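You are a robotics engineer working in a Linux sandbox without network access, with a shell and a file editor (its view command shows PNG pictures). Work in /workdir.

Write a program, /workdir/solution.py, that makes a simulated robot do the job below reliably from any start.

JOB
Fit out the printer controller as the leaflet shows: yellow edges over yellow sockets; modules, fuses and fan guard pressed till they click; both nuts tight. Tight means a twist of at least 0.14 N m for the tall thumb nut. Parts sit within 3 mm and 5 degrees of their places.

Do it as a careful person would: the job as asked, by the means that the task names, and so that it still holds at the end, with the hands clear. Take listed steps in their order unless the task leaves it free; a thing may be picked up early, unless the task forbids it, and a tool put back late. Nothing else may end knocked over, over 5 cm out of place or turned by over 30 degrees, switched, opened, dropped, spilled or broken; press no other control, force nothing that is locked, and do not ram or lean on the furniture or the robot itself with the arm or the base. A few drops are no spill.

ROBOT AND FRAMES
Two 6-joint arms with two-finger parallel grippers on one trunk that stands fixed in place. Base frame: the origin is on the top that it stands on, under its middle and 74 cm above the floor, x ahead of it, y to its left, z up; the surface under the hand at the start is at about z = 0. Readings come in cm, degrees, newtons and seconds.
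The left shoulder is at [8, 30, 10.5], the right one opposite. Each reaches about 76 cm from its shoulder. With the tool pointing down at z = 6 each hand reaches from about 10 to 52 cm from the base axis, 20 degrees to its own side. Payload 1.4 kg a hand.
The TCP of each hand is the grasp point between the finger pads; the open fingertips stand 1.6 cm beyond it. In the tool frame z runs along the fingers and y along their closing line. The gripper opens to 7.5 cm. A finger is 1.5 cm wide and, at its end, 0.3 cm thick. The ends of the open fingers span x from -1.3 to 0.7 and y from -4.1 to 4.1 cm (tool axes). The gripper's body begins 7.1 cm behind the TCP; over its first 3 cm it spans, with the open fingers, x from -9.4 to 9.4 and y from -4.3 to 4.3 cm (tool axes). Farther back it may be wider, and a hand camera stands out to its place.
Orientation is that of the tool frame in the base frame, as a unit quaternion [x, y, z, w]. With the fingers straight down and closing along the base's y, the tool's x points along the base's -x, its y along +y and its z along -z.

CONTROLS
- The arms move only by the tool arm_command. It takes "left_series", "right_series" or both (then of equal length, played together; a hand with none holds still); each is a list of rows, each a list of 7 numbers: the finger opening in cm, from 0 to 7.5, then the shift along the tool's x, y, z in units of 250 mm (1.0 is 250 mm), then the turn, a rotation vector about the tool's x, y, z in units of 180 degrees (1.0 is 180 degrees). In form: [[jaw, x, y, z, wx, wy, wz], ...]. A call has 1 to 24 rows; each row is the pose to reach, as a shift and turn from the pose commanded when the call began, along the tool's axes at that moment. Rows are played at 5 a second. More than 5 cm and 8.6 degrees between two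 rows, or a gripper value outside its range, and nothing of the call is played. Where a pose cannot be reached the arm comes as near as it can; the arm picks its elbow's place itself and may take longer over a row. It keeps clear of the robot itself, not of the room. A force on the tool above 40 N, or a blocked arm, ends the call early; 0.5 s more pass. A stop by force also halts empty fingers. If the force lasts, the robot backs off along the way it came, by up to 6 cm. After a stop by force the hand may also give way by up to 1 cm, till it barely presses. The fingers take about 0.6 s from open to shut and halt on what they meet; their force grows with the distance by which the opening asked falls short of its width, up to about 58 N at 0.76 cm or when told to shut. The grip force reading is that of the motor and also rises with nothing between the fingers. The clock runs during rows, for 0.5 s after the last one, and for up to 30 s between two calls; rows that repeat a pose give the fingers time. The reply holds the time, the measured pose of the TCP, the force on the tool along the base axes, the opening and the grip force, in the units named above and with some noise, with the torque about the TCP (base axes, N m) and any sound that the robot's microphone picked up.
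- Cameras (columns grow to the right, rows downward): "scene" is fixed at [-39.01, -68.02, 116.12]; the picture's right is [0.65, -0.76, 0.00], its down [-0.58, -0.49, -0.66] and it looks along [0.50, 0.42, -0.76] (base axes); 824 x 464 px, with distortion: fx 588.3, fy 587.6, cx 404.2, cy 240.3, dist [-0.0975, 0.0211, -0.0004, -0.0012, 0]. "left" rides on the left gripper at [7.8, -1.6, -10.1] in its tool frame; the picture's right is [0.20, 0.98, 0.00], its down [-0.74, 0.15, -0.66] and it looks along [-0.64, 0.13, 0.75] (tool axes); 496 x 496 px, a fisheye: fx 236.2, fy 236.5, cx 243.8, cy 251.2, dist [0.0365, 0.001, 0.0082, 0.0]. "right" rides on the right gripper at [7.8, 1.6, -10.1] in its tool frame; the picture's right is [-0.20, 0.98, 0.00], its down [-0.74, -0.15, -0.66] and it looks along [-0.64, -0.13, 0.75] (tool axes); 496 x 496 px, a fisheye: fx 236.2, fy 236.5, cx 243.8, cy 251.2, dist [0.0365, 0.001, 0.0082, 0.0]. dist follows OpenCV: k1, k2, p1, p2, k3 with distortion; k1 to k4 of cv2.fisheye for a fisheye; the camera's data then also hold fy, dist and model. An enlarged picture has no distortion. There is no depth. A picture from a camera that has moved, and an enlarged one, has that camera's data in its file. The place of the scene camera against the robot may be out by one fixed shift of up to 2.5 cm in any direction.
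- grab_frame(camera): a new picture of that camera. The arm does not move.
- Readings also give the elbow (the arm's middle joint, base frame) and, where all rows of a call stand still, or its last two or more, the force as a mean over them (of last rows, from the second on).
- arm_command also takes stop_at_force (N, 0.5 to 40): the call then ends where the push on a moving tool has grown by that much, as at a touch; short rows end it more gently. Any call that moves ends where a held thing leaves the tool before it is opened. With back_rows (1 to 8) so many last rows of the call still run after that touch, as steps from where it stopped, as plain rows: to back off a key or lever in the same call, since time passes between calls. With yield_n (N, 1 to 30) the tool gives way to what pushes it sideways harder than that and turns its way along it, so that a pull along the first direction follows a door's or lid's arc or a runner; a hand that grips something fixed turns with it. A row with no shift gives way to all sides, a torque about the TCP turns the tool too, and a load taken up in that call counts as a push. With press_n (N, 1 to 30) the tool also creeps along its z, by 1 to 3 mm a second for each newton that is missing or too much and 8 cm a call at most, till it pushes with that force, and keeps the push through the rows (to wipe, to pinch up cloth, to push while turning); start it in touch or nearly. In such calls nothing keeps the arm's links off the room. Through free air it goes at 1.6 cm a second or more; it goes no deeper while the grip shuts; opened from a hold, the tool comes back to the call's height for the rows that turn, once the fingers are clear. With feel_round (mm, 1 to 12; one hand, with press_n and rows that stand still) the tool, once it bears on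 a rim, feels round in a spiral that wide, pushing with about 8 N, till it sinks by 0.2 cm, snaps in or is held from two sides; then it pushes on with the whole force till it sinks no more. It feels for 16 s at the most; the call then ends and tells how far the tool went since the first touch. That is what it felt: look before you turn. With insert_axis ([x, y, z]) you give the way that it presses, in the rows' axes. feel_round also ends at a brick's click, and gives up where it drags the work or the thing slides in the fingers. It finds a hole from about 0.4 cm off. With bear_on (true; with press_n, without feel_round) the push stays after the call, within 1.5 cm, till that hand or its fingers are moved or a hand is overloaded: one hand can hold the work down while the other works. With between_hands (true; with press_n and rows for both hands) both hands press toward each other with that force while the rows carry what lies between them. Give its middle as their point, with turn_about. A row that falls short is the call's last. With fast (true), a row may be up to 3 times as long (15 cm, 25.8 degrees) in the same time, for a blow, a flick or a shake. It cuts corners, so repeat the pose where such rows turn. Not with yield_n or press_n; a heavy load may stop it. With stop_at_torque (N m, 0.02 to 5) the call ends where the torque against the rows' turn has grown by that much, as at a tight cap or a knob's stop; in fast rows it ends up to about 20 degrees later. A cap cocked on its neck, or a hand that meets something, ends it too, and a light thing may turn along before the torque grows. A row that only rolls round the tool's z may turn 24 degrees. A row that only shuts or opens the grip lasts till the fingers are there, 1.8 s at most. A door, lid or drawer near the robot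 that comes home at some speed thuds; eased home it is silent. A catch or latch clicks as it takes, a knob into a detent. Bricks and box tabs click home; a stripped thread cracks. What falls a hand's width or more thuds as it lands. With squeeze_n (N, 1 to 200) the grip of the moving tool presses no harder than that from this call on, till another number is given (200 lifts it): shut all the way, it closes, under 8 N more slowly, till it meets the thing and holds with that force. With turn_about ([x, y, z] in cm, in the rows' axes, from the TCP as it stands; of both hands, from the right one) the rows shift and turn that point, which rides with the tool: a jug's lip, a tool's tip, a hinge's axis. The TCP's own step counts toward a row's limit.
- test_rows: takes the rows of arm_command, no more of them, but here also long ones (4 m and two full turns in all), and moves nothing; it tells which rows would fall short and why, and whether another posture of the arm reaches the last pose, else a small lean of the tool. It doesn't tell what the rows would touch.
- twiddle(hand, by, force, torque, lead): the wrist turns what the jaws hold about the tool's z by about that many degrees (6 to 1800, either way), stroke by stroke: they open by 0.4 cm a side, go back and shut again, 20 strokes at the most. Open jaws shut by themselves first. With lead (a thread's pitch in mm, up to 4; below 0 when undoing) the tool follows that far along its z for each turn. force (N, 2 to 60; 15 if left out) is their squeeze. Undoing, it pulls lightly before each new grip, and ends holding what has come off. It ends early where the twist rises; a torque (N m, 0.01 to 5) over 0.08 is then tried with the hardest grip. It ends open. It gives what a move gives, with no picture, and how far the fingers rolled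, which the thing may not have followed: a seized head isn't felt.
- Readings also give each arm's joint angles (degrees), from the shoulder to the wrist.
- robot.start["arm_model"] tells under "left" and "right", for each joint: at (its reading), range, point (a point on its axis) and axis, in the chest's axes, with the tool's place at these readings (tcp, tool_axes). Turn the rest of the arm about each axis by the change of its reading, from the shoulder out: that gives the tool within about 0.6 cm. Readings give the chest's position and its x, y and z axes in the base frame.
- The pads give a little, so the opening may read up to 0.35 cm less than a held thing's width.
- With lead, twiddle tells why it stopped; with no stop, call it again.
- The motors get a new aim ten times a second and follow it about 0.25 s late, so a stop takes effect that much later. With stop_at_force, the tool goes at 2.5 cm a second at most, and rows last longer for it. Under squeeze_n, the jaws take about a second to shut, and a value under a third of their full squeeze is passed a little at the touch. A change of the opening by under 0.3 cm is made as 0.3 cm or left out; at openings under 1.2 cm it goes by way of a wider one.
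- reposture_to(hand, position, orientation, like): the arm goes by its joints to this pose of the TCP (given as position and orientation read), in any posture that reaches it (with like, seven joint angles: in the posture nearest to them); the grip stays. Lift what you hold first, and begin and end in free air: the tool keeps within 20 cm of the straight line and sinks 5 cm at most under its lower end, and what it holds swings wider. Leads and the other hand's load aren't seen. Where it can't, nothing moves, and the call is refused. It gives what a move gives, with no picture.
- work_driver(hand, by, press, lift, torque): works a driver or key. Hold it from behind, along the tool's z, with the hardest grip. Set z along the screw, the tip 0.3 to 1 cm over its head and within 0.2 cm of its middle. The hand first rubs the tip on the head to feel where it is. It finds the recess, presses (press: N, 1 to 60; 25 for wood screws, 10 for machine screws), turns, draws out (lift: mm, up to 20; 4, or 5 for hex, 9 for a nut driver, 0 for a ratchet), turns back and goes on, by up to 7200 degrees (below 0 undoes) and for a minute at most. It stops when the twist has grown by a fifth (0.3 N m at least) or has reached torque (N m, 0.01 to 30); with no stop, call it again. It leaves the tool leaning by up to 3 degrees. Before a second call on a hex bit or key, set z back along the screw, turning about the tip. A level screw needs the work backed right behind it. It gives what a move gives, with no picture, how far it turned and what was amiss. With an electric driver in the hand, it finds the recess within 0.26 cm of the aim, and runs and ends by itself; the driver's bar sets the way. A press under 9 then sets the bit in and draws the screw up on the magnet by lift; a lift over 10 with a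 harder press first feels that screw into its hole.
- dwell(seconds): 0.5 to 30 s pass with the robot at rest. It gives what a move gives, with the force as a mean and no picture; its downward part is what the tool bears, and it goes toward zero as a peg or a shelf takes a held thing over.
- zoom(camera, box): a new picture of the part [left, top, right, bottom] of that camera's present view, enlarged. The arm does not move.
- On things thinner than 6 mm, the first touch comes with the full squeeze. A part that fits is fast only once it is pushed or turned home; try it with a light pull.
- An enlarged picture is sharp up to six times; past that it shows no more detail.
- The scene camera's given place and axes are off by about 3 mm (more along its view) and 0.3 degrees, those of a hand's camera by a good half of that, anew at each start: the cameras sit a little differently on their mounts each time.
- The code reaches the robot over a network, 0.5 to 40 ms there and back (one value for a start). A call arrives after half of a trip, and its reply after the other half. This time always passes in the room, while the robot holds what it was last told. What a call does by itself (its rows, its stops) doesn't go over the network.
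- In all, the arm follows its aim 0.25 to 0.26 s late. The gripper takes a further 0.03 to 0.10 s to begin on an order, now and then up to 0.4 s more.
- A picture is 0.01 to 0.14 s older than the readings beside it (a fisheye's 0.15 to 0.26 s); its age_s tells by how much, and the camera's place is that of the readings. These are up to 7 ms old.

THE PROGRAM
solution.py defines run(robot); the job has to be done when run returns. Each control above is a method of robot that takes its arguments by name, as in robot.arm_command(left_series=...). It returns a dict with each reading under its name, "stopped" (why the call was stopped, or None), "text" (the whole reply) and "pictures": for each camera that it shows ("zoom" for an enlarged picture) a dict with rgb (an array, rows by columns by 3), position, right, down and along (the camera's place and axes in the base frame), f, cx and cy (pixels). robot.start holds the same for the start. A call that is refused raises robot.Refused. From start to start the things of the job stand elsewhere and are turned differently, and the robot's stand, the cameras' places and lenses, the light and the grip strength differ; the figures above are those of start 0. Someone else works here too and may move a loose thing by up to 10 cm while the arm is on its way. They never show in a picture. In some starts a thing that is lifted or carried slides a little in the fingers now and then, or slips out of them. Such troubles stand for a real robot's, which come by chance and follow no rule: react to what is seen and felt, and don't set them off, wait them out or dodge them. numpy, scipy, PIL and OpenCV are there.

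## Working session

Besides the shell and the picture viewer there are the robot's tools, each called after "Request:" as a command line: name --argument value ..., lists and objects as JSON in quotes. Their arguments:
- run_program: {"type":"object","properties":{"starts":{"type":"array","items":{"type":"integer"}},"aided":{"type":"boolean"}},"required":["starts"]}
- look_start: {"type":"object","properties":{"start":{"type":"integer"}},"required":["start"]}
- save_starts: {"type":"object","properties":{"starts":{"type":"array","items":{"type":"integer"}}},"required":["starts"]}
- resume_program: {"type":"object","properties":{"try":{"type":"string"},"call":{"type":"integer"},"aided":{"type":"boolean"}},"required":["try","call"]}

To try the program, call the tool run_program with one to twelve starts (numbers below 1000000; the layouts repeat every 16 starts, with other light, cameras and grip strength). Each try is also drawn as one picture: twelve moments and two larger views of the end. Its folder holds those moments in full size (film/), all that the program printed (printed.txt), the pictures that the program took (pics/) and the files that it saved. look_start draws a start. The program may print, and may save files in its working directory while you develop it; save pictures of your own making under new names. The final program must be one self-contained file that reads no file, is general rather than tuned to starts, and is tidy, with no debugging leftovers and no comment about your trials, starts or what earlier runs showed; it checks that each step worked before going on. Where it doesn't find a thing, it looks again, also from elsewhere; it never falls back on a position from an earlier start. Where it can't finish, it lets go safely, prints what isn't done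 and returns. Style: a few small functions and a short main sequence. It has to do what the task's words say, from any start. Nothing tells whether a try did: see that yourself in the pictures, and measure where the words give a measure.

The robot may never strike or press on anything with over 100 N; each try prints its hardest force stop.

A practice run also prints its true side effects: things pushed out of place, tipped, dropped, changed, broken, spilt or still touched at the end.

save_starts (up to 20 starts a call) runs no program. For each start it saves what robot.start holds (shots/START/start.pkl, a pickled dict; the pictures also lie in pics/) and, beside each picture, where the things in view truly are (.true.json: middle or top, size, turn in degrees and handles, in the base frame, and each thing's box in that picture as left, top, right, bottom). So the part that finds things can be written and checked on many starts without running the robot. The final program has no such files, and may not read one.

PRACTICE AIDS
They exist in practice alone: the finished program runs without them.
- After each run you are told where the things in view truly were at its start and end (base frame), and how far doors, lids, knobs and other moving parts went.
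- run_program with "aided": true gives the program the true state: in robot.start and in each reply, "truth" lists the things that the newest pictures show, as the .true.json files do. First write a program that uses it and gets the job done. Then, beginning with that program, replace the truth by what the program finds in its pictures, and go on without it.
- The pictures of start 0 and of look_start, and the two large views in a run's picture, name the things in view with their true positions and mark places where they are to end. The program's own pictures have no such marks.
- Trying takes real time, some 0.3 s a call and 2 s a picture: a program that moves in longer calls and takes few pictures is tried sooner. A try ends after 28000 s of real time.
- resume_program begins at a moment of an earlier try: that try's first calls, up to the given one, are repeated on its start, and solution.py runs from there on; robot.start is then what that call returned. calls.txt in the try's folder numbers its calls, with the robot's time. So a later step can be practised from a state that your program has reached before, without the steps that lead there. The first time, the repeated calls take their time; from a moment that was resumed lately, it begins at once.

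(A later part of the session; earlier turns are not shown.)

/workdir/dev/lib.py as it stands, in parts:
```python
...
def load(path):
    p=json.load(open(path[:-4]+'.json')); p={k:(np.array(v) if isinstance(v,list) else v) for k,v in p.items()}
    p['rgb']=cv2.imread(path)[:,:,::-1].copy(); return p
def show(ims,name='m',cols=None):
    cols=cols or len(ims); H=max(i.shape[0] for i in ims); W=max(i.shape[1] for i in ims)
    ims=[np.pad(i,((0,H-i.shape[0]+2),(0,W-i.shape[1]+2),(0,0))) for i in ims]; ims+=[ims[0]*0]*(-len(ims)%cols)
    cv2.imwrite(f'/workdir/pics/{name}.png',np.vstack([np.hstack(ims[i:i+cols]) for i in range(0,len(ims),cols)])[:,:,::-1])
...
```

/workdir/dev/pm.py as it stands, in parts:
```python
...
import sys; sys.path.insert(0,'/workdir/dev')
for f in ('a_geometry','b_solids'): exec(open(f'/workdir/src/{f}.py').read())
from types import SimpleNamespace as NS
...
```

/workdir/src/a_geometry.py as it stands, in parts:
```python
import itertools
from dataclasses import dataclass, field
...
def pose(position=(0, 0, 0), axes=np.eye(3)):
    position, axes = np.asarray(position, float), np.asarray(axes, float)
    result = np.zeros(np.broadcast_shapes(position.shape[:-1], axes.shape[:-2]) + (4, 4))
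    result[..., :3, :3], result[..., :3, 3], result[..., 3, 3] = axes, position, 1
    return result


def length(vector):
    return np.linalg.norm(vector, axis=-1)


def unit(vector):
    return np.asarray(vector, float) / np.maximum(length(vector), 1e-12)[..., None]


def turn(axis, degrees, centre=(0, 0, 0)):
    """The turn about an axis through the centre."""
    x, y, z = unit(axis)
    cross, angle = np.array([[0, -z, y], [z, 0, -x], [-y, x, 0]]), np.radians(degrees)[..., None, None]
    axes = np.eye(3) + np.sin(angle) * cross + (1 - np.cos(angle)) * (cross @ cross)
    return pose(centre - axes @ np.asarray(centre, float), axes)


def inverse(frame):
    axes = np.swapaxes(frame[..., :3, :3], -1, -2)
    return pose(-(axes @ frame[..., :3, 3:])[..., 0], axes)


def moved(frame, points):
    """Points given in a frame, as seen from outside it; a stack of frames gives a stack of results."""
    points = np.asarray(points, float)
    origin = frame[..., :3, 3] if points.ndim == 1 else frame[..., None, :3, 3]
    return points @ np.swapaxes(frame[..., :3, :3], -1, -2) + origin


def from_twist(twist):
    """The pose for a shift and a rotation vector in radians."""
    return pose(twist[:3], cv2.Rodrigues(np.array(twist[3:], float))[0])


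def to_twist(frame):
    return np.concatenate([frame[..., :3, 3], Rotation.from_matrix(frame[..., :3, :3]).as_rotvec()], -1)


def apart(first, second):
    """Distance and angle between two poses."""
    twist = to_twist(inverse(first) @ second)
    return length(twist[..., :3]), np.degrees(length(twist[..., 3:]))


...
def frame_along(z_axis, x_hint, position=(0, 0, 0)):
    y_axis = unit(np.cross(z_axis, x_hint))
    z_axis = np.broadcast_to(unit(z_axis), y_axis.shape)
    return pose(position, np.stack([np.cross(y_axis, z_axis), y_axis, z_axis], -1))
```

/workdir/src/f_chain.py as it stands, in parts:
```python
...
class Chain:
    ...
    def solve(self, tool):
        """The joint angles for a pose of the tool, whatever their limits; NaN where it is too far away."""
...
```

```bash
cd /workdir; cp src/b_solids.py dev/old_solids.py; sed -i "s#for f in ('a_geometry','b_solids'): exec(open(f'/workdir/src/{f}.py').read())#exec(open('/workdir/src/a_geometry.py').read()); exec(open('/workdir/dev/old_solids.py').read())#" dev/pm.py
cat > src/b_solids.py <<'E'
# ---------------------------------------------------------------- colours

MAT = np.array([66, 92, 119]) / 255
PALETTE = {  # ranges of hue, saturation and brightness, once a picture is balanced on the mat
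    "blue": (218, 234, 0.55, 1.00, 0.10, 9.00),
    "red": (-2, 9, 0.50, 1.00, 0.12, 9.00),
    "green": (115, 138, 0.35, 1.00, 0.14, 9.00),
    "yellow": (39, 54, 0.55, 1.00, 0.12, 9.00),
    "teal": (165, 190, 0.45, 1.00, 0.07, 9.00),
    "dark": (-180, 180, 0.00, 0.22, 0.00, 0.27),
    "grey": (-180, 180, 0.00, 0.16, 0.08, 0.60),
    "light": (-180, 180, 0.00, 0.20, 0.22, 9.00),
    "board": (124, 145, 0.28, 0.62, 0.12, 0.60),
    "mat": (205, 214, 0.33, 0.52, 0.12, 0.80),
    "wood": (26, 35, 0.48, 0.72, 0.12, 1.00),
    "pink": (-15, -5, 0.30, 0.45, 0.25, 1.20),
}
COLOURS, RANGES, NOTHING = list(PALETTE), np.array(list(PALETTE.values()), np.float32), -1
BACKGROUND = np.array([dict(mat=1, wood=1, pink=1, dark=0.3, board=0.3, light=0.1).get(c, 0) for c in COLOURS], np.float32)


def likeness(rgb, ranges):
    """From 0 to 1: how well pixels fit ranges of the palette. Dull and dark pixels are judged leniently."""
    hue, saturation, value = np.moveaxis(cv2.cvtColor(rgb, cv2.COLOR_RGB2HSV)[..., None], -2, 0)
    hue_from, hue_to, dullest, fullest, darkest, brightest = np.moveaxis(ranges, -1, 0)
    off_hue = abs((hue - (hue_from + hue_to) / 2 + 180) % 360 - 180) - (hue_to - hue_from) / 2
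    misses = (off_hue / (3.5 + 0.5 / (saturation * value + 0.001)),
              np.maximum(dullest - saturation, saturation - fullest) / (0.07 + 0.012 / (value + 0.001)),
              np.maximum(darkest - value, value - brightest) / (0.02 + 0.2 * value))
    return np.exp(-sum(np.maximum(miss, 0) ** 2 for miss in misses))


# ---------------------------------------------------------------- shapes made of convex solids

def prism(outline, low, high, colour):
    """A solid as its lower ring, its upper ring (both anticlockwise) and its colour."""
    rings = [np.column_stack([outline, np.full(len(outline), z)]) for z in (low, high)]
    return rings[0], rings[1], colour


def box(x, y, long, wide, low, high, colour, corner=0.0):
    outline = np.array([(1, 1), (-1, 1), (-1, -1), (1, -1)]) * (long / 2 - corner, wide / 2 - corner) + (x, y)
    if corner:
        angles = np.radians(np.arange(4)[:, None] * 90 + np.linspace(0, 90, 4))
        outline = outline[:, None] + corner * np.stack([np.cos(angles), np.sin(angles)], -1)
    return prism(outline.reshape(-1, 2), low, high, colour)


def rod(x, y, diameter, low, high, colour, sides=14):
    angles = np.arange(sides) * 2 * np.pi / sides
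    return prism((x, y) + diameter / 2 * np.column_stack([np.cos(angles), np.sin(angles)]), low, high, colour)


def placed(frame, solids):
    return [(moved(frame, low), moved(frame, high), colour) for low, high, colour in solids]


class Shape:
    """Convex solids that can be hit by rays, with points spaced along their edges."""

    def __init__(self, solids, spacing=0.1):
        self.solids, self.spans = solids, []
        normals, anchors, corners, edges = [], [], [], []
        for low, high, _ in solids:
            n, face, corner = len(low), len(normals), len(corners)
            self.spans.append(slice(face, face + n + 2))
            cap = unit(np.cross(low[1] - low[0], low[-1] - low[0]))
            normals += [*unit(np.cross(np.roll(low, -1, 0) - low, high - low)), -cap, cap]
            anchors += [*low, low[0], high[0]]
            corners += [*low, *high]
            for i, j in zip(range(n), np.roll(range(n), -1)):
                edges += [(corner + i, corner + j, face + i, face + n),
                          (corner + n + i, corner + n + j, face + i, face + n + 1),
                          (corner + j, corner + n + j, face + i, face + j)]
        self.normals, self.corners, edges = np.array(normals), np.array(corners), np.array(edges)
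        self.offsets = (self.normals * anchors).sum(1)
        self.colours = np.array([COLOURS.index(solid[2]) for solid in solids])
        self.centre = (self.corners.min(0) + self.corners.max(0)) / 2
        self.radius = length(self.corners - self.centre).max()
        counts = np.floor(length(self.corners[edges[:, 1]] - self.corners[edges[:, 0]]) / spacing + 0.7).astype(int)
        shares = np.concatenate([(np.arange(count) + 0.5) / max(count, 1) for count in counts])[:, None]
        start, end, *self.faces = np.repeat(edges, counts, axis=0).T
        along = self.corners[end] - self.corners[start]
        self.points, self.tangents = self.corners[start] + shares * along, unit(along)
        self.sharp = (self.normals[self.faces[0]] * self.normals[self.faces[1]]).sum(1) < 0.6

    def cast(self, eye, rays):
        """For rays from one point: how many ray lengths away each hits, and the colour that it hits."""
        rays, normals = rays.T.astype(np.float32), self.normals.astype(np.float32)
        heights = (self.offsets - self.normals @ eye).astype(np.float32)[:, None]
        depth, colour = np.full(rays.shape[1], np.inf, np.float32), np.full(rays.shape[1], NOTHING)
        for span, paint in zip(self.spans, self.colours):
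            slopes = normals[span] @ rays + np.float32(1e-12)
            steps = heights[span] / slopes
            enter, leave = np.where(slopes < 0, steps, -1e9).max(0), np.where(slopes > 0, steps, 1e9).min(0)
            hit = (enter > 0) & (enter <= leave) & (enter < depth)
            depth[hit], colour[hit] = enter[hit], paint
        return depth, colour

    def facing_edges(self, eye):
        """Indices of the edge points that make a line as seen from the eye, unless something hides them."""
        one, other = (self.normals @ eye > self.offsets)[np.array(self.faces)]
        return np.flatnonzero((one != other) | (one & other & self.sharp))

    def clearance(self, points):
        """At least how far points lie outside the shape."""
        heights = np.moveaxis(points @ self.normals.T - self.offsets, -1, 0)
        return np.min([heights[span].max(0) for span in self.spans], 0)
E
cat > src/c_models.py <<'E'
# ---------------------------------------------------------------- the things of the job, to size
# A part's origin is under its middle, its z is the way that it is fitted up, and its yellow edge is at +y.

PITCH, DECAL, QUADRANTS = 0.254, 0.002, list(itertools.product((1, -1), repeat=2))
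PCB_TOP, SOCKET_TOP, SEATED, STUD_Y, FAN_HOLES = 1.34, 2.13, 1.53, 9.2, 1.6


def pin_rows(apart_by, yellow_pins, dark_pins):
    solids = []
    for y, count, colour in ((apart_by / 2, yellow_pins, "yellow"), (-apart_by / 2, dark_pins, "dark")):
        solids += [box((k - (count - 1) / 2) * PITCH, y, 0.066, 0.066, 0, 0.6, "yellow") for k in range(count)]
        solids.append(box(0, y, count * PITCH, 0.24, 0.6, 0.85, colour))
    return solids


def driver_solids(colour):
    return pin_rows(1.27, 8, 8) + [box(0, 0, 2.03, 1.51, 0.85, 1.0, "dark"), box(0, 0, 1.4, 1.07, 1.0, 2.3, colour),
                                   box(0, 0.65, 2.0, 0.19, 1.0, 1.1, "yellow")]


def relay_solids():
    return pin_rows(1.0, 6, 4) + [box(0, 0, 1.87, 1.56, 0.86, 2.35, "grey"), box(0, 0.68, 1.77, 0.22, 2.35, 2.38, "yellow")]


def radio_solids():
    return pin_rows(2.0, 7, 7) + [box(0.3, 0, 2.89, 2.39, 0.85, 0.99, "blue"), box(-0.06, 0, 1.54, 1.45, 0.99, 1.48, "light"),
                                  box(0, 1.09, 1.72, 0.215, 0.99, 1.08, "yellow")]


def fuse_solids(colour):
    blades = [box(0, y, 0.06, 0.53, 0, 0.63, "light") for y in (0.47, -0.47)]
    return blades + [box(0, 0, 0.38, 1.9, 0.63, 1.58, colour), box(0, 0, 0.5, 1.9, 1.58, 1.875, colour)]


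def nut_solids():
    return [rod(0, 0, 1.31, 0, 0.4, "yellow", 24), rod(0, 0, 1.96, 0.4, 3.8, "dark", 32), rod(0, 0, 0.72, -DECAL, 0, "dark")]


def fan_solids():
    holes = [rod(a * FAN_HOLES, b * FAN_HOLES, 0.49, -DECAL, 1 + DECAL, "dark") for a, b in QUADRANTS]
    return holes + [box(0, 0, 4.02, 4.02, 0, 1, "dark", 0.32), rod(0, 0, 3.7, -DECAL, 1 + DECAL, "dark", 32),
                    rod(0, 0, 1.51, 1, 1 + 2 * DECAL, "light", 24)]


def guard_solids():
    holes = [rod(a * FAN_HOLES, b * FAN_HOLES, 0.44, 0.79, 0.79 + DECAL, "dark") for a, b in QUADRANTS]
    bars = [box(0, y, 2 * np.sqrt(1.33 ** 2 - y ** 2), 0.14, 0.79, 0.79 + 2 * DECAL, "yellow") for y in (-0.82, -0.27, 0.27, 0.82)]
    return holes + bars + [box(0, 0, 4.2, 4.2, 0, 0.79, "yellow", 0.3), rod(0, 0, 2.67, 0.79, 0.79 + DECAL, "dark", 32)]


def lid_solids():
    solids = [box(0, 0, 11.4, 16.4, 0, 3.2, "light"), box(0, 0, 4.8, 4.8, 3.2, 4.59, "teal", 0.42),
              rod(0, 0, 3.6, 4.59, 4.59 + DECAL, "teal", 32)]
    solids += [rod(a * FAN_HOLES, b * FAN_HOLES, 0.38, 4.59, 6.15, "teal") for a, b in QUADRANTS]
    for side in (1, -1):
        solids += [box(0, side * STUD_Y, 2, 2, 0, 0.68, "light", 0.2), rod(0, side * STUD_Y, 0.65, 0.68, 0.68 + DECAL, "grey")]
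        solids += [box(0, side * (4.2 + 0.7 * k), 6, 0.24, 3.2, 3.2 + DECAL, "dark") for k in range(5)]
    return solids


DRIVER_SPOTS, RELAY_SPOTS = [(2.6, 5.4), (2.6, 1.8), (2.6, -1.8), (2.6, -5.4)], [(-2.4, 5.4), (-2.4, 1.8)]
RADIO_SPOT, FUSE_SPOTS = (-2.6, -1.9), {"green": (-3.6, -5.6), "red": (-1.0, -5.6)}


def socket(x, y, long, wide, colour, wall=0.085):
    return [box(x, y, long, wide, PCB_TOP, SOCKET_TOP, colour),
            box(x, y, long - 2 * wall, wide - 2 * wall, SOCKET_TOP, SOCKET_TOP + DECAL, "dark")]


def module_sockets(x, y, apart_by, yellow_pins, dark_pins):
    return (socket(x, y + apart_by / 2, yellow_pins * PITCH + 0.205, 0.5, "yellow")
            + socket(x, y - apart_by / 2, dark_pins * PITCH + 0.205, 0.5, "dark")
            + [box(x, y, 2.45, 2.86, PCB_TOP, PCB_TOP + DECAL, "light"), box(x, y, 2.31, 2.71, PCB_TOP, PCB_TOP + 2 * DECAL, "board")])


def board_solids():
    """The plate with its tray and circuit board; the origin is under the plate's middle."""
    solids = [box(0, 0, 16, 24, 0, 0.4, "dark", 0.6), box(0, 0, 10, 15, 0.4, PCB_TOP, "board")]
    for side in (1, -1):
        solids += [box(side * 5.56, 0, 0.3, 16.42, 0.4, 1.62, "light"), box(0, side * 8.06, 11.42, 0.3, 0.4, 1.62, "light"),
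                   box(0, side * 9.16, 2, 1.9, 0.4, 1.56, "light", 0.2), rod(0, side * STUD_Y, 0.55, 1.56, 3.07, "grey")]
    for spots, *sizes in ((DRIVER_SPOTS, 1.27, 8, 8), (RELAY_SPOTS, 1.0, 6, 4), ([RADIO_SPOT], 2.0, 7, 7)):
        solids += [solid for spot in spots for solid in module_sockets(*spot, *sizes)]
    solids += [solid for colour, spot in FUSE_SPOTS.items() for solid in socket(*spot, 0.66, 2.0, colour, 0.165)]
    solids += [rod(4.3, y, 0.65, PCB_TOP, 1.98, "light") for y in (-3.6, 0, 3.6)]
    return solids + [box(-0.2, 3.6, 1.0, 1.2, PCB_TOP, 1.455, "dark")]
E
cat > src/d_vision.py <<'E'
# ---------------------------------------------------------------- finding a shape in a picture

CELLS, FINER = 28, 3  # a template's width in cells, and the pixels across a cell


class View:
    """A picture without distortion, the pose of its camera and the shapes that are known to be in the way."""

    def __init__(self, rgb, focal, middle, camera, blockers=()):
        self.rgb, self.focal, self.middle, self.camera, self.blockers = rgb, focal, np.array(middle), camera, list(blockers)
        self.eye, self.blurs = camera[:3, 3], {}

    def pixels(self, points):
        local = moved(inverse(self.camera), points)
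        return self.middle + self.focal * local[..., :2] / np.maximum(local[..., 2:], 1e-3)

    def shows(self, points, margin=3):
        """Which points are in the picture and not hidden by a blocker."""
        pixels, flat = self.pixels(points), points.reshape(-1, 3)
        shown = ((pixels > margin) & (pixels < np.array(self.rgb.shape[1::-1]) - 1 - margin)).all(-1)
        for shape, frame in self.blockers:
            rays = (flat - self.eye) @ frame[:3, :3]
            shown &= (shape.cast(moved(inverse(frame), self.eye), rays)[0] > 1).reshape(shown.shape)
        return shown

    def sample(self, pixels, step):
        """The colours at pixels that lie about a step apart."""
        level = max(0, round(2 * np.log2(max(step, 1))))
        if level not in self.blurs:
            self.blurs[level] = cv2.GaussianBlur(self.rgb, (0, 0), 0.6 * 2 ** (level / 2))
        return cv2.remap(self.blurs[level], pixels.astype(np.float32), None, cv2.INTER_LINEAR, borderMode=cv2.BORDER_REPLICATE)

    def facing(self, point):
        """Axes that look from the camera straight at a point."""
        return frame_along(point - self.eye, self.camera[:3, 0])


def grid(count, step):
    """A square of points about the origin of the xy plane."""
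    line = (np.arange(count) - (count - 1) / 2) * step
    return np.stack([*np.meshgrid(line, line), np.zeros((count, count))], -1)


def pooled(image):
    return cv2.resize(image, None, fx=1 / FINER, fy=1 / FINER, interpolation=cv2.INTER_AREA).reshape(
        len(image) // FINER, len(image) // FINER, -1)


def evidence(rgb):
    """For each colour, the log odds that a pixel shows it rather than some background."""
    alike = likeness(rgb, RANGES)
    return np.log((alike + 0.03) / ((alike * BACKGROUND).max(-1, keepdims=True) + 0.03))


def patch(view, frame, cell, cells, colours):
    """Evidence of colours and of edge directions in a square that faces the camera."""
    points = moved(frame, grid(cells * FINER, cell / FINER))
    rgb = view.sample(view.pixels(points), cell / FINER * view.focal / length(frame[:3, 3] - view.eye))
    across, down = (cv2.Sobel(rgb ** 0.75, -1, *order) / 8 for order in ((1, 0), (0, 1)))
    edges = np.dstack([(across ** 2 - down ** 2).sum(2), 2 * (across * down).sum(2)])
    edges = cv2.GaussianBlur(edges / (length(edges)[..., None] + 0.02 ** 2), (0, 0), 0.6 * FINER)
    shown = view.shows(moved(frame, grid(cells, cell)))
    return pooled(np.dstack([evidence(rgb)[..., colours], edges])) * shown[..., None]


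def open_edges(shape, eye, among):
    """Those of some edge points that the shape doesn't hide itself."""
    rays = shape.points[among] - eye
    return among[(1 - shape.cast(eye, rays)[0]) * length(rays) < 0.012]


def template(shape, frame, distance, cell):
    """What patch() should show of a shape that has this pose in the patch's frame."""
    eye, back = np.array([0, 0, -distance]), inverse(frame)
    hit = shape.cast(moved(back, eye), (grid(CELLS * 2, cell / 2) - eye).reshape(-1, 3) @ frame[:3, :3])[1]
    cover = (hit[:, None] == np.unique(shape.colours)).reshape(CELLS, 2, CELLS, 2, -1).mean((1, 3))
    shown = open_edges(shape, moved(back, eye), shape.facing_edges(moved(back, eye)))
    start, end = (moved(frame, shape.points[shown] + share * shape.tangents[shown]) - eye for share in (0, 0.01))
    start, end = (points[:, :2] / points[:, 2:] * distance / cell + CELLS / 2 for points in (start, end))
    inside = ((start > 0) & (start < CELLS)).all(1)
    direction = (end - start)[inside] @ (1, 1j)
    edges = np.zeros((CELLS, CELLS), complex)
    np.add.at(edges, tuple(start[inside].astype(int).T[::-1]), -(direction / (abs(direction) + 1e-9)) ** 2)
    edges *= 6 / np.maximum(abs(edges), 1)
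    return np.dstack([cover, edges.real, edges.imag]).astype(np.float32)


def best_shifts(view, shape, templates, frame, cell, spread):
    """For each template its best score, and where in the frame's plane it lies then."""
    extra = int(np.ceil(spread / cell))
    features = patch(view, frame, cell, CELLS + 2 * extra, np.unique(shape.colours))
    windows = np.lib.stride_tricks.sliding_window_view(features, templates.shape[1:])
    scores = templates.reshape(len(templates), -1) @ windows.reshape((2 * extra + 1) ** 2, -1).T
    return scores.max(1), grid(2 * extra + 1, cell).reshape(-1, 3)[scores.argmax(1)]


class Outline:
    """The edge points of a shape that a view should show, with the colours on either side of each."""

    def __init__(self, view, shape, frame, most=700):
        eye = moved(inverse(frame), view.eye)
        among = shape.facing_edges(eye)
        among = among[view.shows(moved(frame, shape.points[among]), 5)]
        among = open_edges(shape, eye, among[:: len(among) // (2 * most) + 1])
        self.view, self.points, self.tangents = view, shape.points[among], shape.tangents[among]
        rays = self.points - eye
        aside = unit(np.cross(self.tangents, rays)) * length(rays)[:, None] * 1.5 / view.focal
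        sides = shape.cast(eye, np.concatenate([rays - aside, rays + aside]))[1].reshape(2, -1)
        self.ranges, self.bare = RANGES[sides][:, :, None, None], (sides == NOTHING)[..., None]

    def match(self, frame, reach):
        """For each point: the normal of its edge, how many pixels along it the edge shows, and how surely."""
        pixels = self.view.pixels(moved(frame, self.points))
        tangents = unit(self.view.pixels(moved(frame, self.points + 0.01 * self.tangents)) - pixels)
        normals, step = tangents[:, ::-1] * (1, -1), max(0.75, reach / 5)
        offsets = np.arange(-int(2 * reach / step) - 2, int(2 * reach / step) + 3) * step
        line = pixels[:, None] + offsets[:, None] * normals[:, None]
        one, other = (self.view.sample(line + side * max(step, 1) * tangents[:, None], step) for side in (-1, 1))
        rgb = (one + other) / 2
        across = length(np.gradient(rgb ** 0.75, axis=1)) * max(1, 1 / step)
        crossing = across > length(one ** 0.75 - other ** 0.75)
        peak = (across >= np.roll(across, 1, 1)) & (across > np.roll(across, -1, 1)) & (abs(offsets) < offsets[-2])
        before, after = (np.where(bare, 1, 0.25 + 0.75 * np.roll(likeness(rgb, ranges)[..., 0], shift, 1))
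                         for bare, ranges, shift in zip(self.bare, self.ranges, (2, -2)))
        strength = peak * crossing * before * after * across ** 2 / (across ** 2 + 0.018 ** 2)
        weights = strength * np.exp(-0.5 * (offsets / reach) ** 2)
        rows, best = np.arange(len(pixels)), weights.argmax(1).clip(1, len(offsets) - 2)
        low, top, high = (across[rows, best + k] for k in (-1, 0, 1))
        found = offsets[best] + step * np.clip(0.5 * (low - high) / np.minimum(low - 2 * top + high, -1e-9), -0.5, 0.5)
        return normals, found, weights[rows, best] ** 2 / (weights.sum(1) + 0.03), strength[rows, best]

    def slopes(self, frame, normals, pivot):
        """How many pixels each edge moves for a shift of the shape and for a turn about the pivot."""
        local = inverse(self.view.camera) @ frame
        points = moved(local, self.points)
        pull = np.column_stack([normals, -(normals * points[:, :2]).sum(1) / points[:, 2]]) @ local[:3, :3]
        pull *= self.view.focal / points[:, 2:]
        return np.hstack([pull, np.cross(self.points - pivot, pull)])


def fit(view, shape, start, reach, leeway=(0.5, 10)):
    """Draws a shape's edges onto the picture's, from about reach cm away. Leeway (cm, degrees) holds what the
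    picture leaves open near the start. Gives the pose and the share of the edges that was found."""
    outline = Outline(view, shape, start)
    if len(outline.points) < 12:
        return start, 0.0
    frame, pivot = start, pose(outline.points.mean(0))
    stiffness = 1 / np.repeat([leeway[0], np.radians(leeway[1])], 3) ** 2
    first = max(2.0, reach * view.focal / length(moved(start, pivot[:3, 3]) - view.eye))
    for count, reach in enumerate([*np.geomspace(first, 1.5, 7), 1.5]):
        if count in (3, 6):
            outline = max(outline, Outline(view, shape, frame), key=lambda o: (len(o.points) >= 12, o is not outline))
        normals, found, weights, strength = outline.match(frame, reach)
        slopes, change = outline.slopes(frame, normals, pivot[:3, 3]), np.zeros(6)
        home = to_twist(inverse(frame @ pivot) @ start @ pivot)
        for _ in range(5):
            weighted = slopes.T * (weights / (0.16 * reach ** 2 + (found - slopes @ change) ** 2))
            change = np.linalg.solve(weighted @ slopes + np.diag(stiffness), weighted @ found + stiffness * home)
        frame = frame @ pivot @ from_twist(change) @ inverse(pivot)
    return frame, float(np.mean(strength * np.exp(-0.5 * (found - slopes @ change) ** 2)))


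def colour_score(view, shape, frame):
    """The mean evidence for a shape's colours where it should show."""
    centre = moved(frame, shape.centre)
    points = moved(pose(centre) @ view.facing(centre), grid(36, shape.radius / 18))
    hit = shape.cast(moved(inverse(frame), view.eye), (points - view.eye).reshape(-1, 3) @ frame[:3, :3])[1]
    odds = evidence(view.sample(view.pixels(points), 2)).reshape(len(hit), -1)
    used = np.flatnonzero((hit != NOTHING) & view.shows(points).ravel())
    return odds[used, hit[used]].sum() / (len(used) + 10)


def track(view, shape, guesses, spread, focus=None, radius=None, leeway=(0.5, 10), tries=1):
    """Finds a shape within spread cm of one of some poses, judged by what lies within radius of its focus."""
    focus, cell = shape.centre if focus is None else focus, 2 * (radius or shape.radius) / CELLS
    centre = moved(guesses[0], focus)
    frame = pose(centre) @ view.facing(centre)
    templates = np.array([template(shape, inverse(frame) @ guess, length(centre - view.eye), cell) for guess in guesses])
    scores, shifts = best_shifts(view, shape, templates, frame, cell, spread)
    starts = [pose(frame[:3, :3] @ shifts[k]) @ guesses[k] for k in np.argsort(-scores)[:tries]]
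    return max((fit(view, shape, start, cell, leeway) for start in starts), key=lambda result: result[1])


def attitudes(count):
    """Turns that show a thing from evenly spread sides."""
    heights, angles = np.linspace(-1, 1, 2 * count + 1)[1::2], np.arange(count) * np.pi * (3 - np.sqrt(5))
    sides = np.column_stack([np.sqrt(1 - heights ** 2) * np.cos(angles), np.sqrt(1 - heights ** 2) * np.sin(angles), heights])
    return inverse(frame_along(sides, X + 0.01 * Y))


@functools.cache
def all_round(shape):
    frames = attitudes(140) @ pose(-shape.centre)
    return frames, np.array([template(shape, frame, 16, 2 * shape.radius / CELLS) for frame in frames])


def search(view, shape, centre, symmetries, spread=0.6, tries=7):
    """Finds a shape near a point, however it lies."""
    frames, templates = all_round(shape)
    cell, found, starts = 2 * shape.radius / CELLS, [], []
    for spin in range(0, 360, 15):
        frame = pose(centre) @ view.facing(centre) @ turn(Z, spin)
        scores, shifts = best_shifts(view, shape, templates, frame, cell, spread)
        found += zip(scores, frame @ pose(shifts) @ frames)
    for _, start in sorted(found, key=lambda entry: -entry[0])[:400]:
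        if len(starts) < tries and all(apart(start @ symmetries, other)[1].min() > 22 for other in starts):
            starts.append(start)
    results = [fit(view, shape, start, 1.3 * cell, (1, 15)) for start in starts]
    rated = lambda result: result[1] + 0.15 * colour_score(view, shape, result[0])
    results = [fit(view, shape, frame, cell, (1, 15)) for frame, _ in sorted(results, key=rated)[-3:]]
    return max(results, key=rated)
E
sed -i 's/^import itertools/import functools\nimport itertools/' src/a_geometry.py
cat >> dev/lib.py <<'E'
def view_of(p,gain=1.,blockers=()):
    if isinstance(p,str): p=load(p)
    return View((p['rgb']*(np.float32(gain)/255)).astype(np.float32),p['f'],(p['cx'],p['cy']),frame_along(p['along'],p['right'],p['position']),blockers)
def draw(v,items,size=None,crop=None):
    im=(255*np.clip(v.rgb,0,1)**.7).astype(np.uint8)
    for (sh,T),c in zip(items,[(255,0,255),(0,255,255),(255,255,0),(0,255,0)]*9):
        for u in np.round(v.pixels(moved(T,Outline(v,sh,T,3000).points))).astype(int): im[u[1],u[0]]=c; im[u[1]+1,u[0]]=(255,255,255)
    if crop:
        sh,T=items[0]; C=moved(T,sh.centre); r=int(min(400,crop*sh.radius*v.focal/length(C-v.eye))); c=np.clip(v.pixels(C),0,495).astype(int)+r
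        im=np.pad(im,((r,r),(r,r),(0,0)))[c[1]-r:c[1]+r,c[0]-r:c[0]+r]
    return cv2.resize(im,(size,size),interpolation=cv2.INTER_AREA) if size else im
def label(im,t): im=im.copy(); cv2.putText(im,t,(2,11),0,.38,(0,0,0),3); cv2.putText(im,t,(2,11),0,.38,(255,255,255)); return im
E
cat > dev/v1.py <<'E'
from lib import *
I=np.eye(4)[None]; S2=turn(Z,np.array([0,180.])); rng=np.random.default_rng(0)
K=dict(driver=(driver_solids('blue'),I),relay=(relay_solids(),I),radio=(radio_solids(),I),fuse=(None,S2),nut=(nut_solids(),turn(Z,np.arange(0,360,10.))),guard=(guard_solids(),S2),fan=(fan_solids(),turn(Z,np.arange(0,360,90.))))
ims=[]; FS={c:Shape(fuse_solids(c)) for c in('green','red')}
for n in sys.argv[1:]:
    P,files,Ms=pickle.load(open(f'/workdir/dev/{n}1.pkl','rb')); sym=K[n][1]
    if n!='fuse': sh=Shape(K[n][0])
    for j,(f,M) in enumerate(zip(files,Ms)):
        if n=='fuse': sh=FS['green' if j<4 else 'red']
        v=view_of(f); T=v.camera@M; t=time.time()
        F,s=search(v,sh,moved(T,sh.centre)+rng.uniform(-.35,.35,3),sym); t=time.time()-t
        d,a=apart(F@sym,T); k=a.argmin(); print(n,f[-12:-9],'%.2f col %.2f d %.2f a %.1f t %.1f | ref %.2f'%(s,colour_score(v,sh,F),d[k],a[k],t,fit(v,sh,T,.02)[1]))
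        ims.append(label(draw(v,[(sh,F)],200,1.1),'%s %.2f'%(f[-12:-9],s)))
show(ims,cols=8)
E
export OMP_NUM_THREADS=1 OPENBLAS_NUM_THREADS=1; cd dev; python v1.py driver relay radio fuse nut guard fan
```

```text
driver 003 0.57 col 2.13 d 0.12 a 8.3 t 0.7 | ref 0.57
driver 006 0.51 col 1.93 d 0.02 a 0.2 t 0.5 | ref 0.51
driver 010 0.59 col 2.40 d 0.05 a 0.2 t 0.4 | ref 0.59
driver 013 0.48 col 1.60 d 0.02 a 0.1 t 0.5 | ref 0.48
driver 090 0.70 col 2.42 d 0.04 a 0.1 t 0.4 | ref 0.70
driver 093 0.45 col 1.47 d 0.03 a 0.0 t 0.4 | ref 0.45
driver 097 0.66 col 2.23 d 0.03 a 0.1 t 0.4 | ref 0.66
driver 100 0.53 col 2.31 d 0.13 a 4.8 t 0.4 | ref 0.45
relay 017 0.29 col 1.62 d 0.68 a 3.0 t 0.5 | ref 0.37
relay 020 0.52 col 0.51 d 0.08 a 0.7 t 0.3 | ref 0.48
relay 024 0.52 col 0.31 d 0.05 a 0.6 t 0.3 | ref 0.47
relay 027 0.50 col 0.84 d 0.05 a 0.7 t 0.3 | ref 0.50
radio 058 0.50 col 1.78 d 0.05 a 0.7 t 0.6 | ref 0.44
radio 061 0.56 col 2.00 d 0.15 a 0.3 t 0.3 | ref 0.56
radio 065 0.31 col 1.54 d 0.07 a 0.3 t 0.4 | ref 0.31
radio 068 0.45 col 1.81 d 0.09 a 0.3 t 0.4 | ref 0.45
radio 072 0.35 col 1.61 d 0.20 a 1.0 t 0.4 | ref 0.35
fuse 044 0.77 col 2.75 d 0.02 a 2.1 t 0.4 | ref 0.67
fuse 048 0.51 col 2.47 d 0.02 a 0.8 t 0.3 | ref 0.51
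fuse 051 0.58 col 2.46 d 0.09 a 0.5 t 0.3 | ref 0.58
fuse 055 0.53 col 1.85 d 0.15 a 1.5 t 0.3 | ref 0.54
fuse 031 0.71 col 2.37 d 0.11 a 12.9 t 0.4 | ref 0.67
fuse 034 0.63 col 2.95 d 0.01 a 0.5 t 0.3 | ref 0.63
fuse 037 0.54 col 2.96 d 0.07 a 0.5 t 0.3 | ref 0.53
fuse 041 0.55 col 2.99 d 0.04 a 0.6 t 0.3 | ref 0.55
nut 105 0.63 col 1.03 d 0.01 a 1.7 t 0.4 | ref 0.49
nut 108 0.43 col 0.99 d 0.02 a 1.2 t 0.3 | ref 0.44
nut 112 0.39 col 0.96 d 4.72 a 69.9 t 0.3 | ref 0.37
nut 115 0.51 col 0.56 d 4.47 a 177.6 t 0.3 | ref 0.32
nut 118 0.40 col 0.77 d 0.02 a 1.7 t 0.3 | ref 0.41
guard 122 0.43 col 2.24 d 0.03 a 0.4 t 0.7 | ref 0.42
guard 126 0.93 col 3.05 d 0.81 a 180.0 t 0.4 | ref 0.39
guard 130 0.93 col 2.96 d 0.81 a 180.0 t 0.4 | ref 0.44
fan 133 0.72 col 0.60 d 0.01 a 0.2 t 0.6 | ref 0.73
fan 138 0.65 col 1.10 d 0.16 a 4.8 t 0.3 | ref 0.65
fan 141 0.74 col 1.06 d 0.01 a 0.3 t 0.3 | ref 0.74
```

View /workdir/pics/m.png

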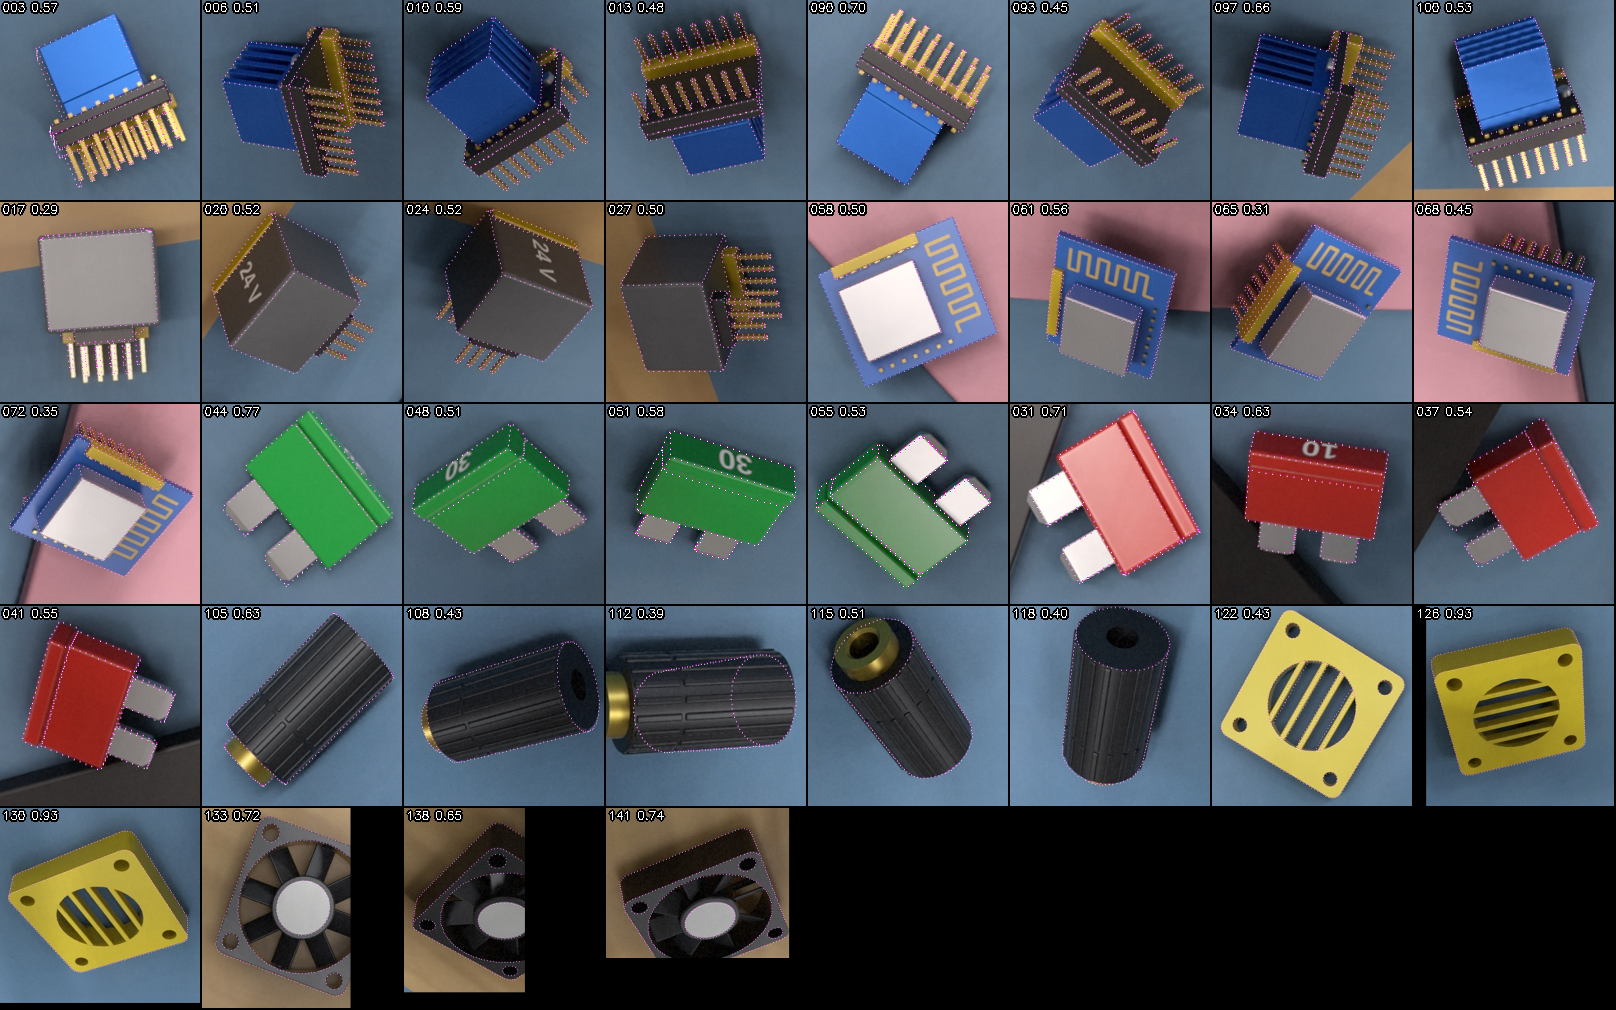

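```bash
cd /workdir/dev; cat > /tmp/t.py <<'E'
import sys; sys.path.insert(0,'/workdir/dev')
from lib import *
def rect(v,T,o,u,w,r,s=110):
    g=grid(int(2*r*s),1/s); P=moved(T,np.array(o)+g[...,:1]*u+g[...,1:2]*w); im=(255*v.sample(v.pixels(P),1)**.55).astype(np.uint8)
    for a in np.arange(-4,5)*.5:
        x=int((a+r)*s)
        if 0<=x<len(im): im[::4,x]=(255,0,0); im[x,::4]=(255,0,0)
    return im
ims=[]
P,files,Ms=pickle.load(open('guard1.pkl','rb'))
for j in range(3): v=view_of(files[j]); ims.append(rect(v,v.camera@Ms[j],(0,0,.79),X,Y,1.6))
P,files,Ms=pickle.load(open('driver1.pkl','rb'))
v=view_of(files[2]); ims.append(rect(v,v.camera@Ms[2],(0,0,2.3),X,Y,.8,220))
for j in (6,1):
    v=view_of(files[j]); T=v.camera@Ms[j]; e=moved(inverse(T),v.eye); ims.append(rect(v,T,(.7*np.sign(e[0]),0,1.5),Y,-Z,1,176))
show(ims,cols=3)
E
python /tmp/t.py
```

```text
(no output)
```

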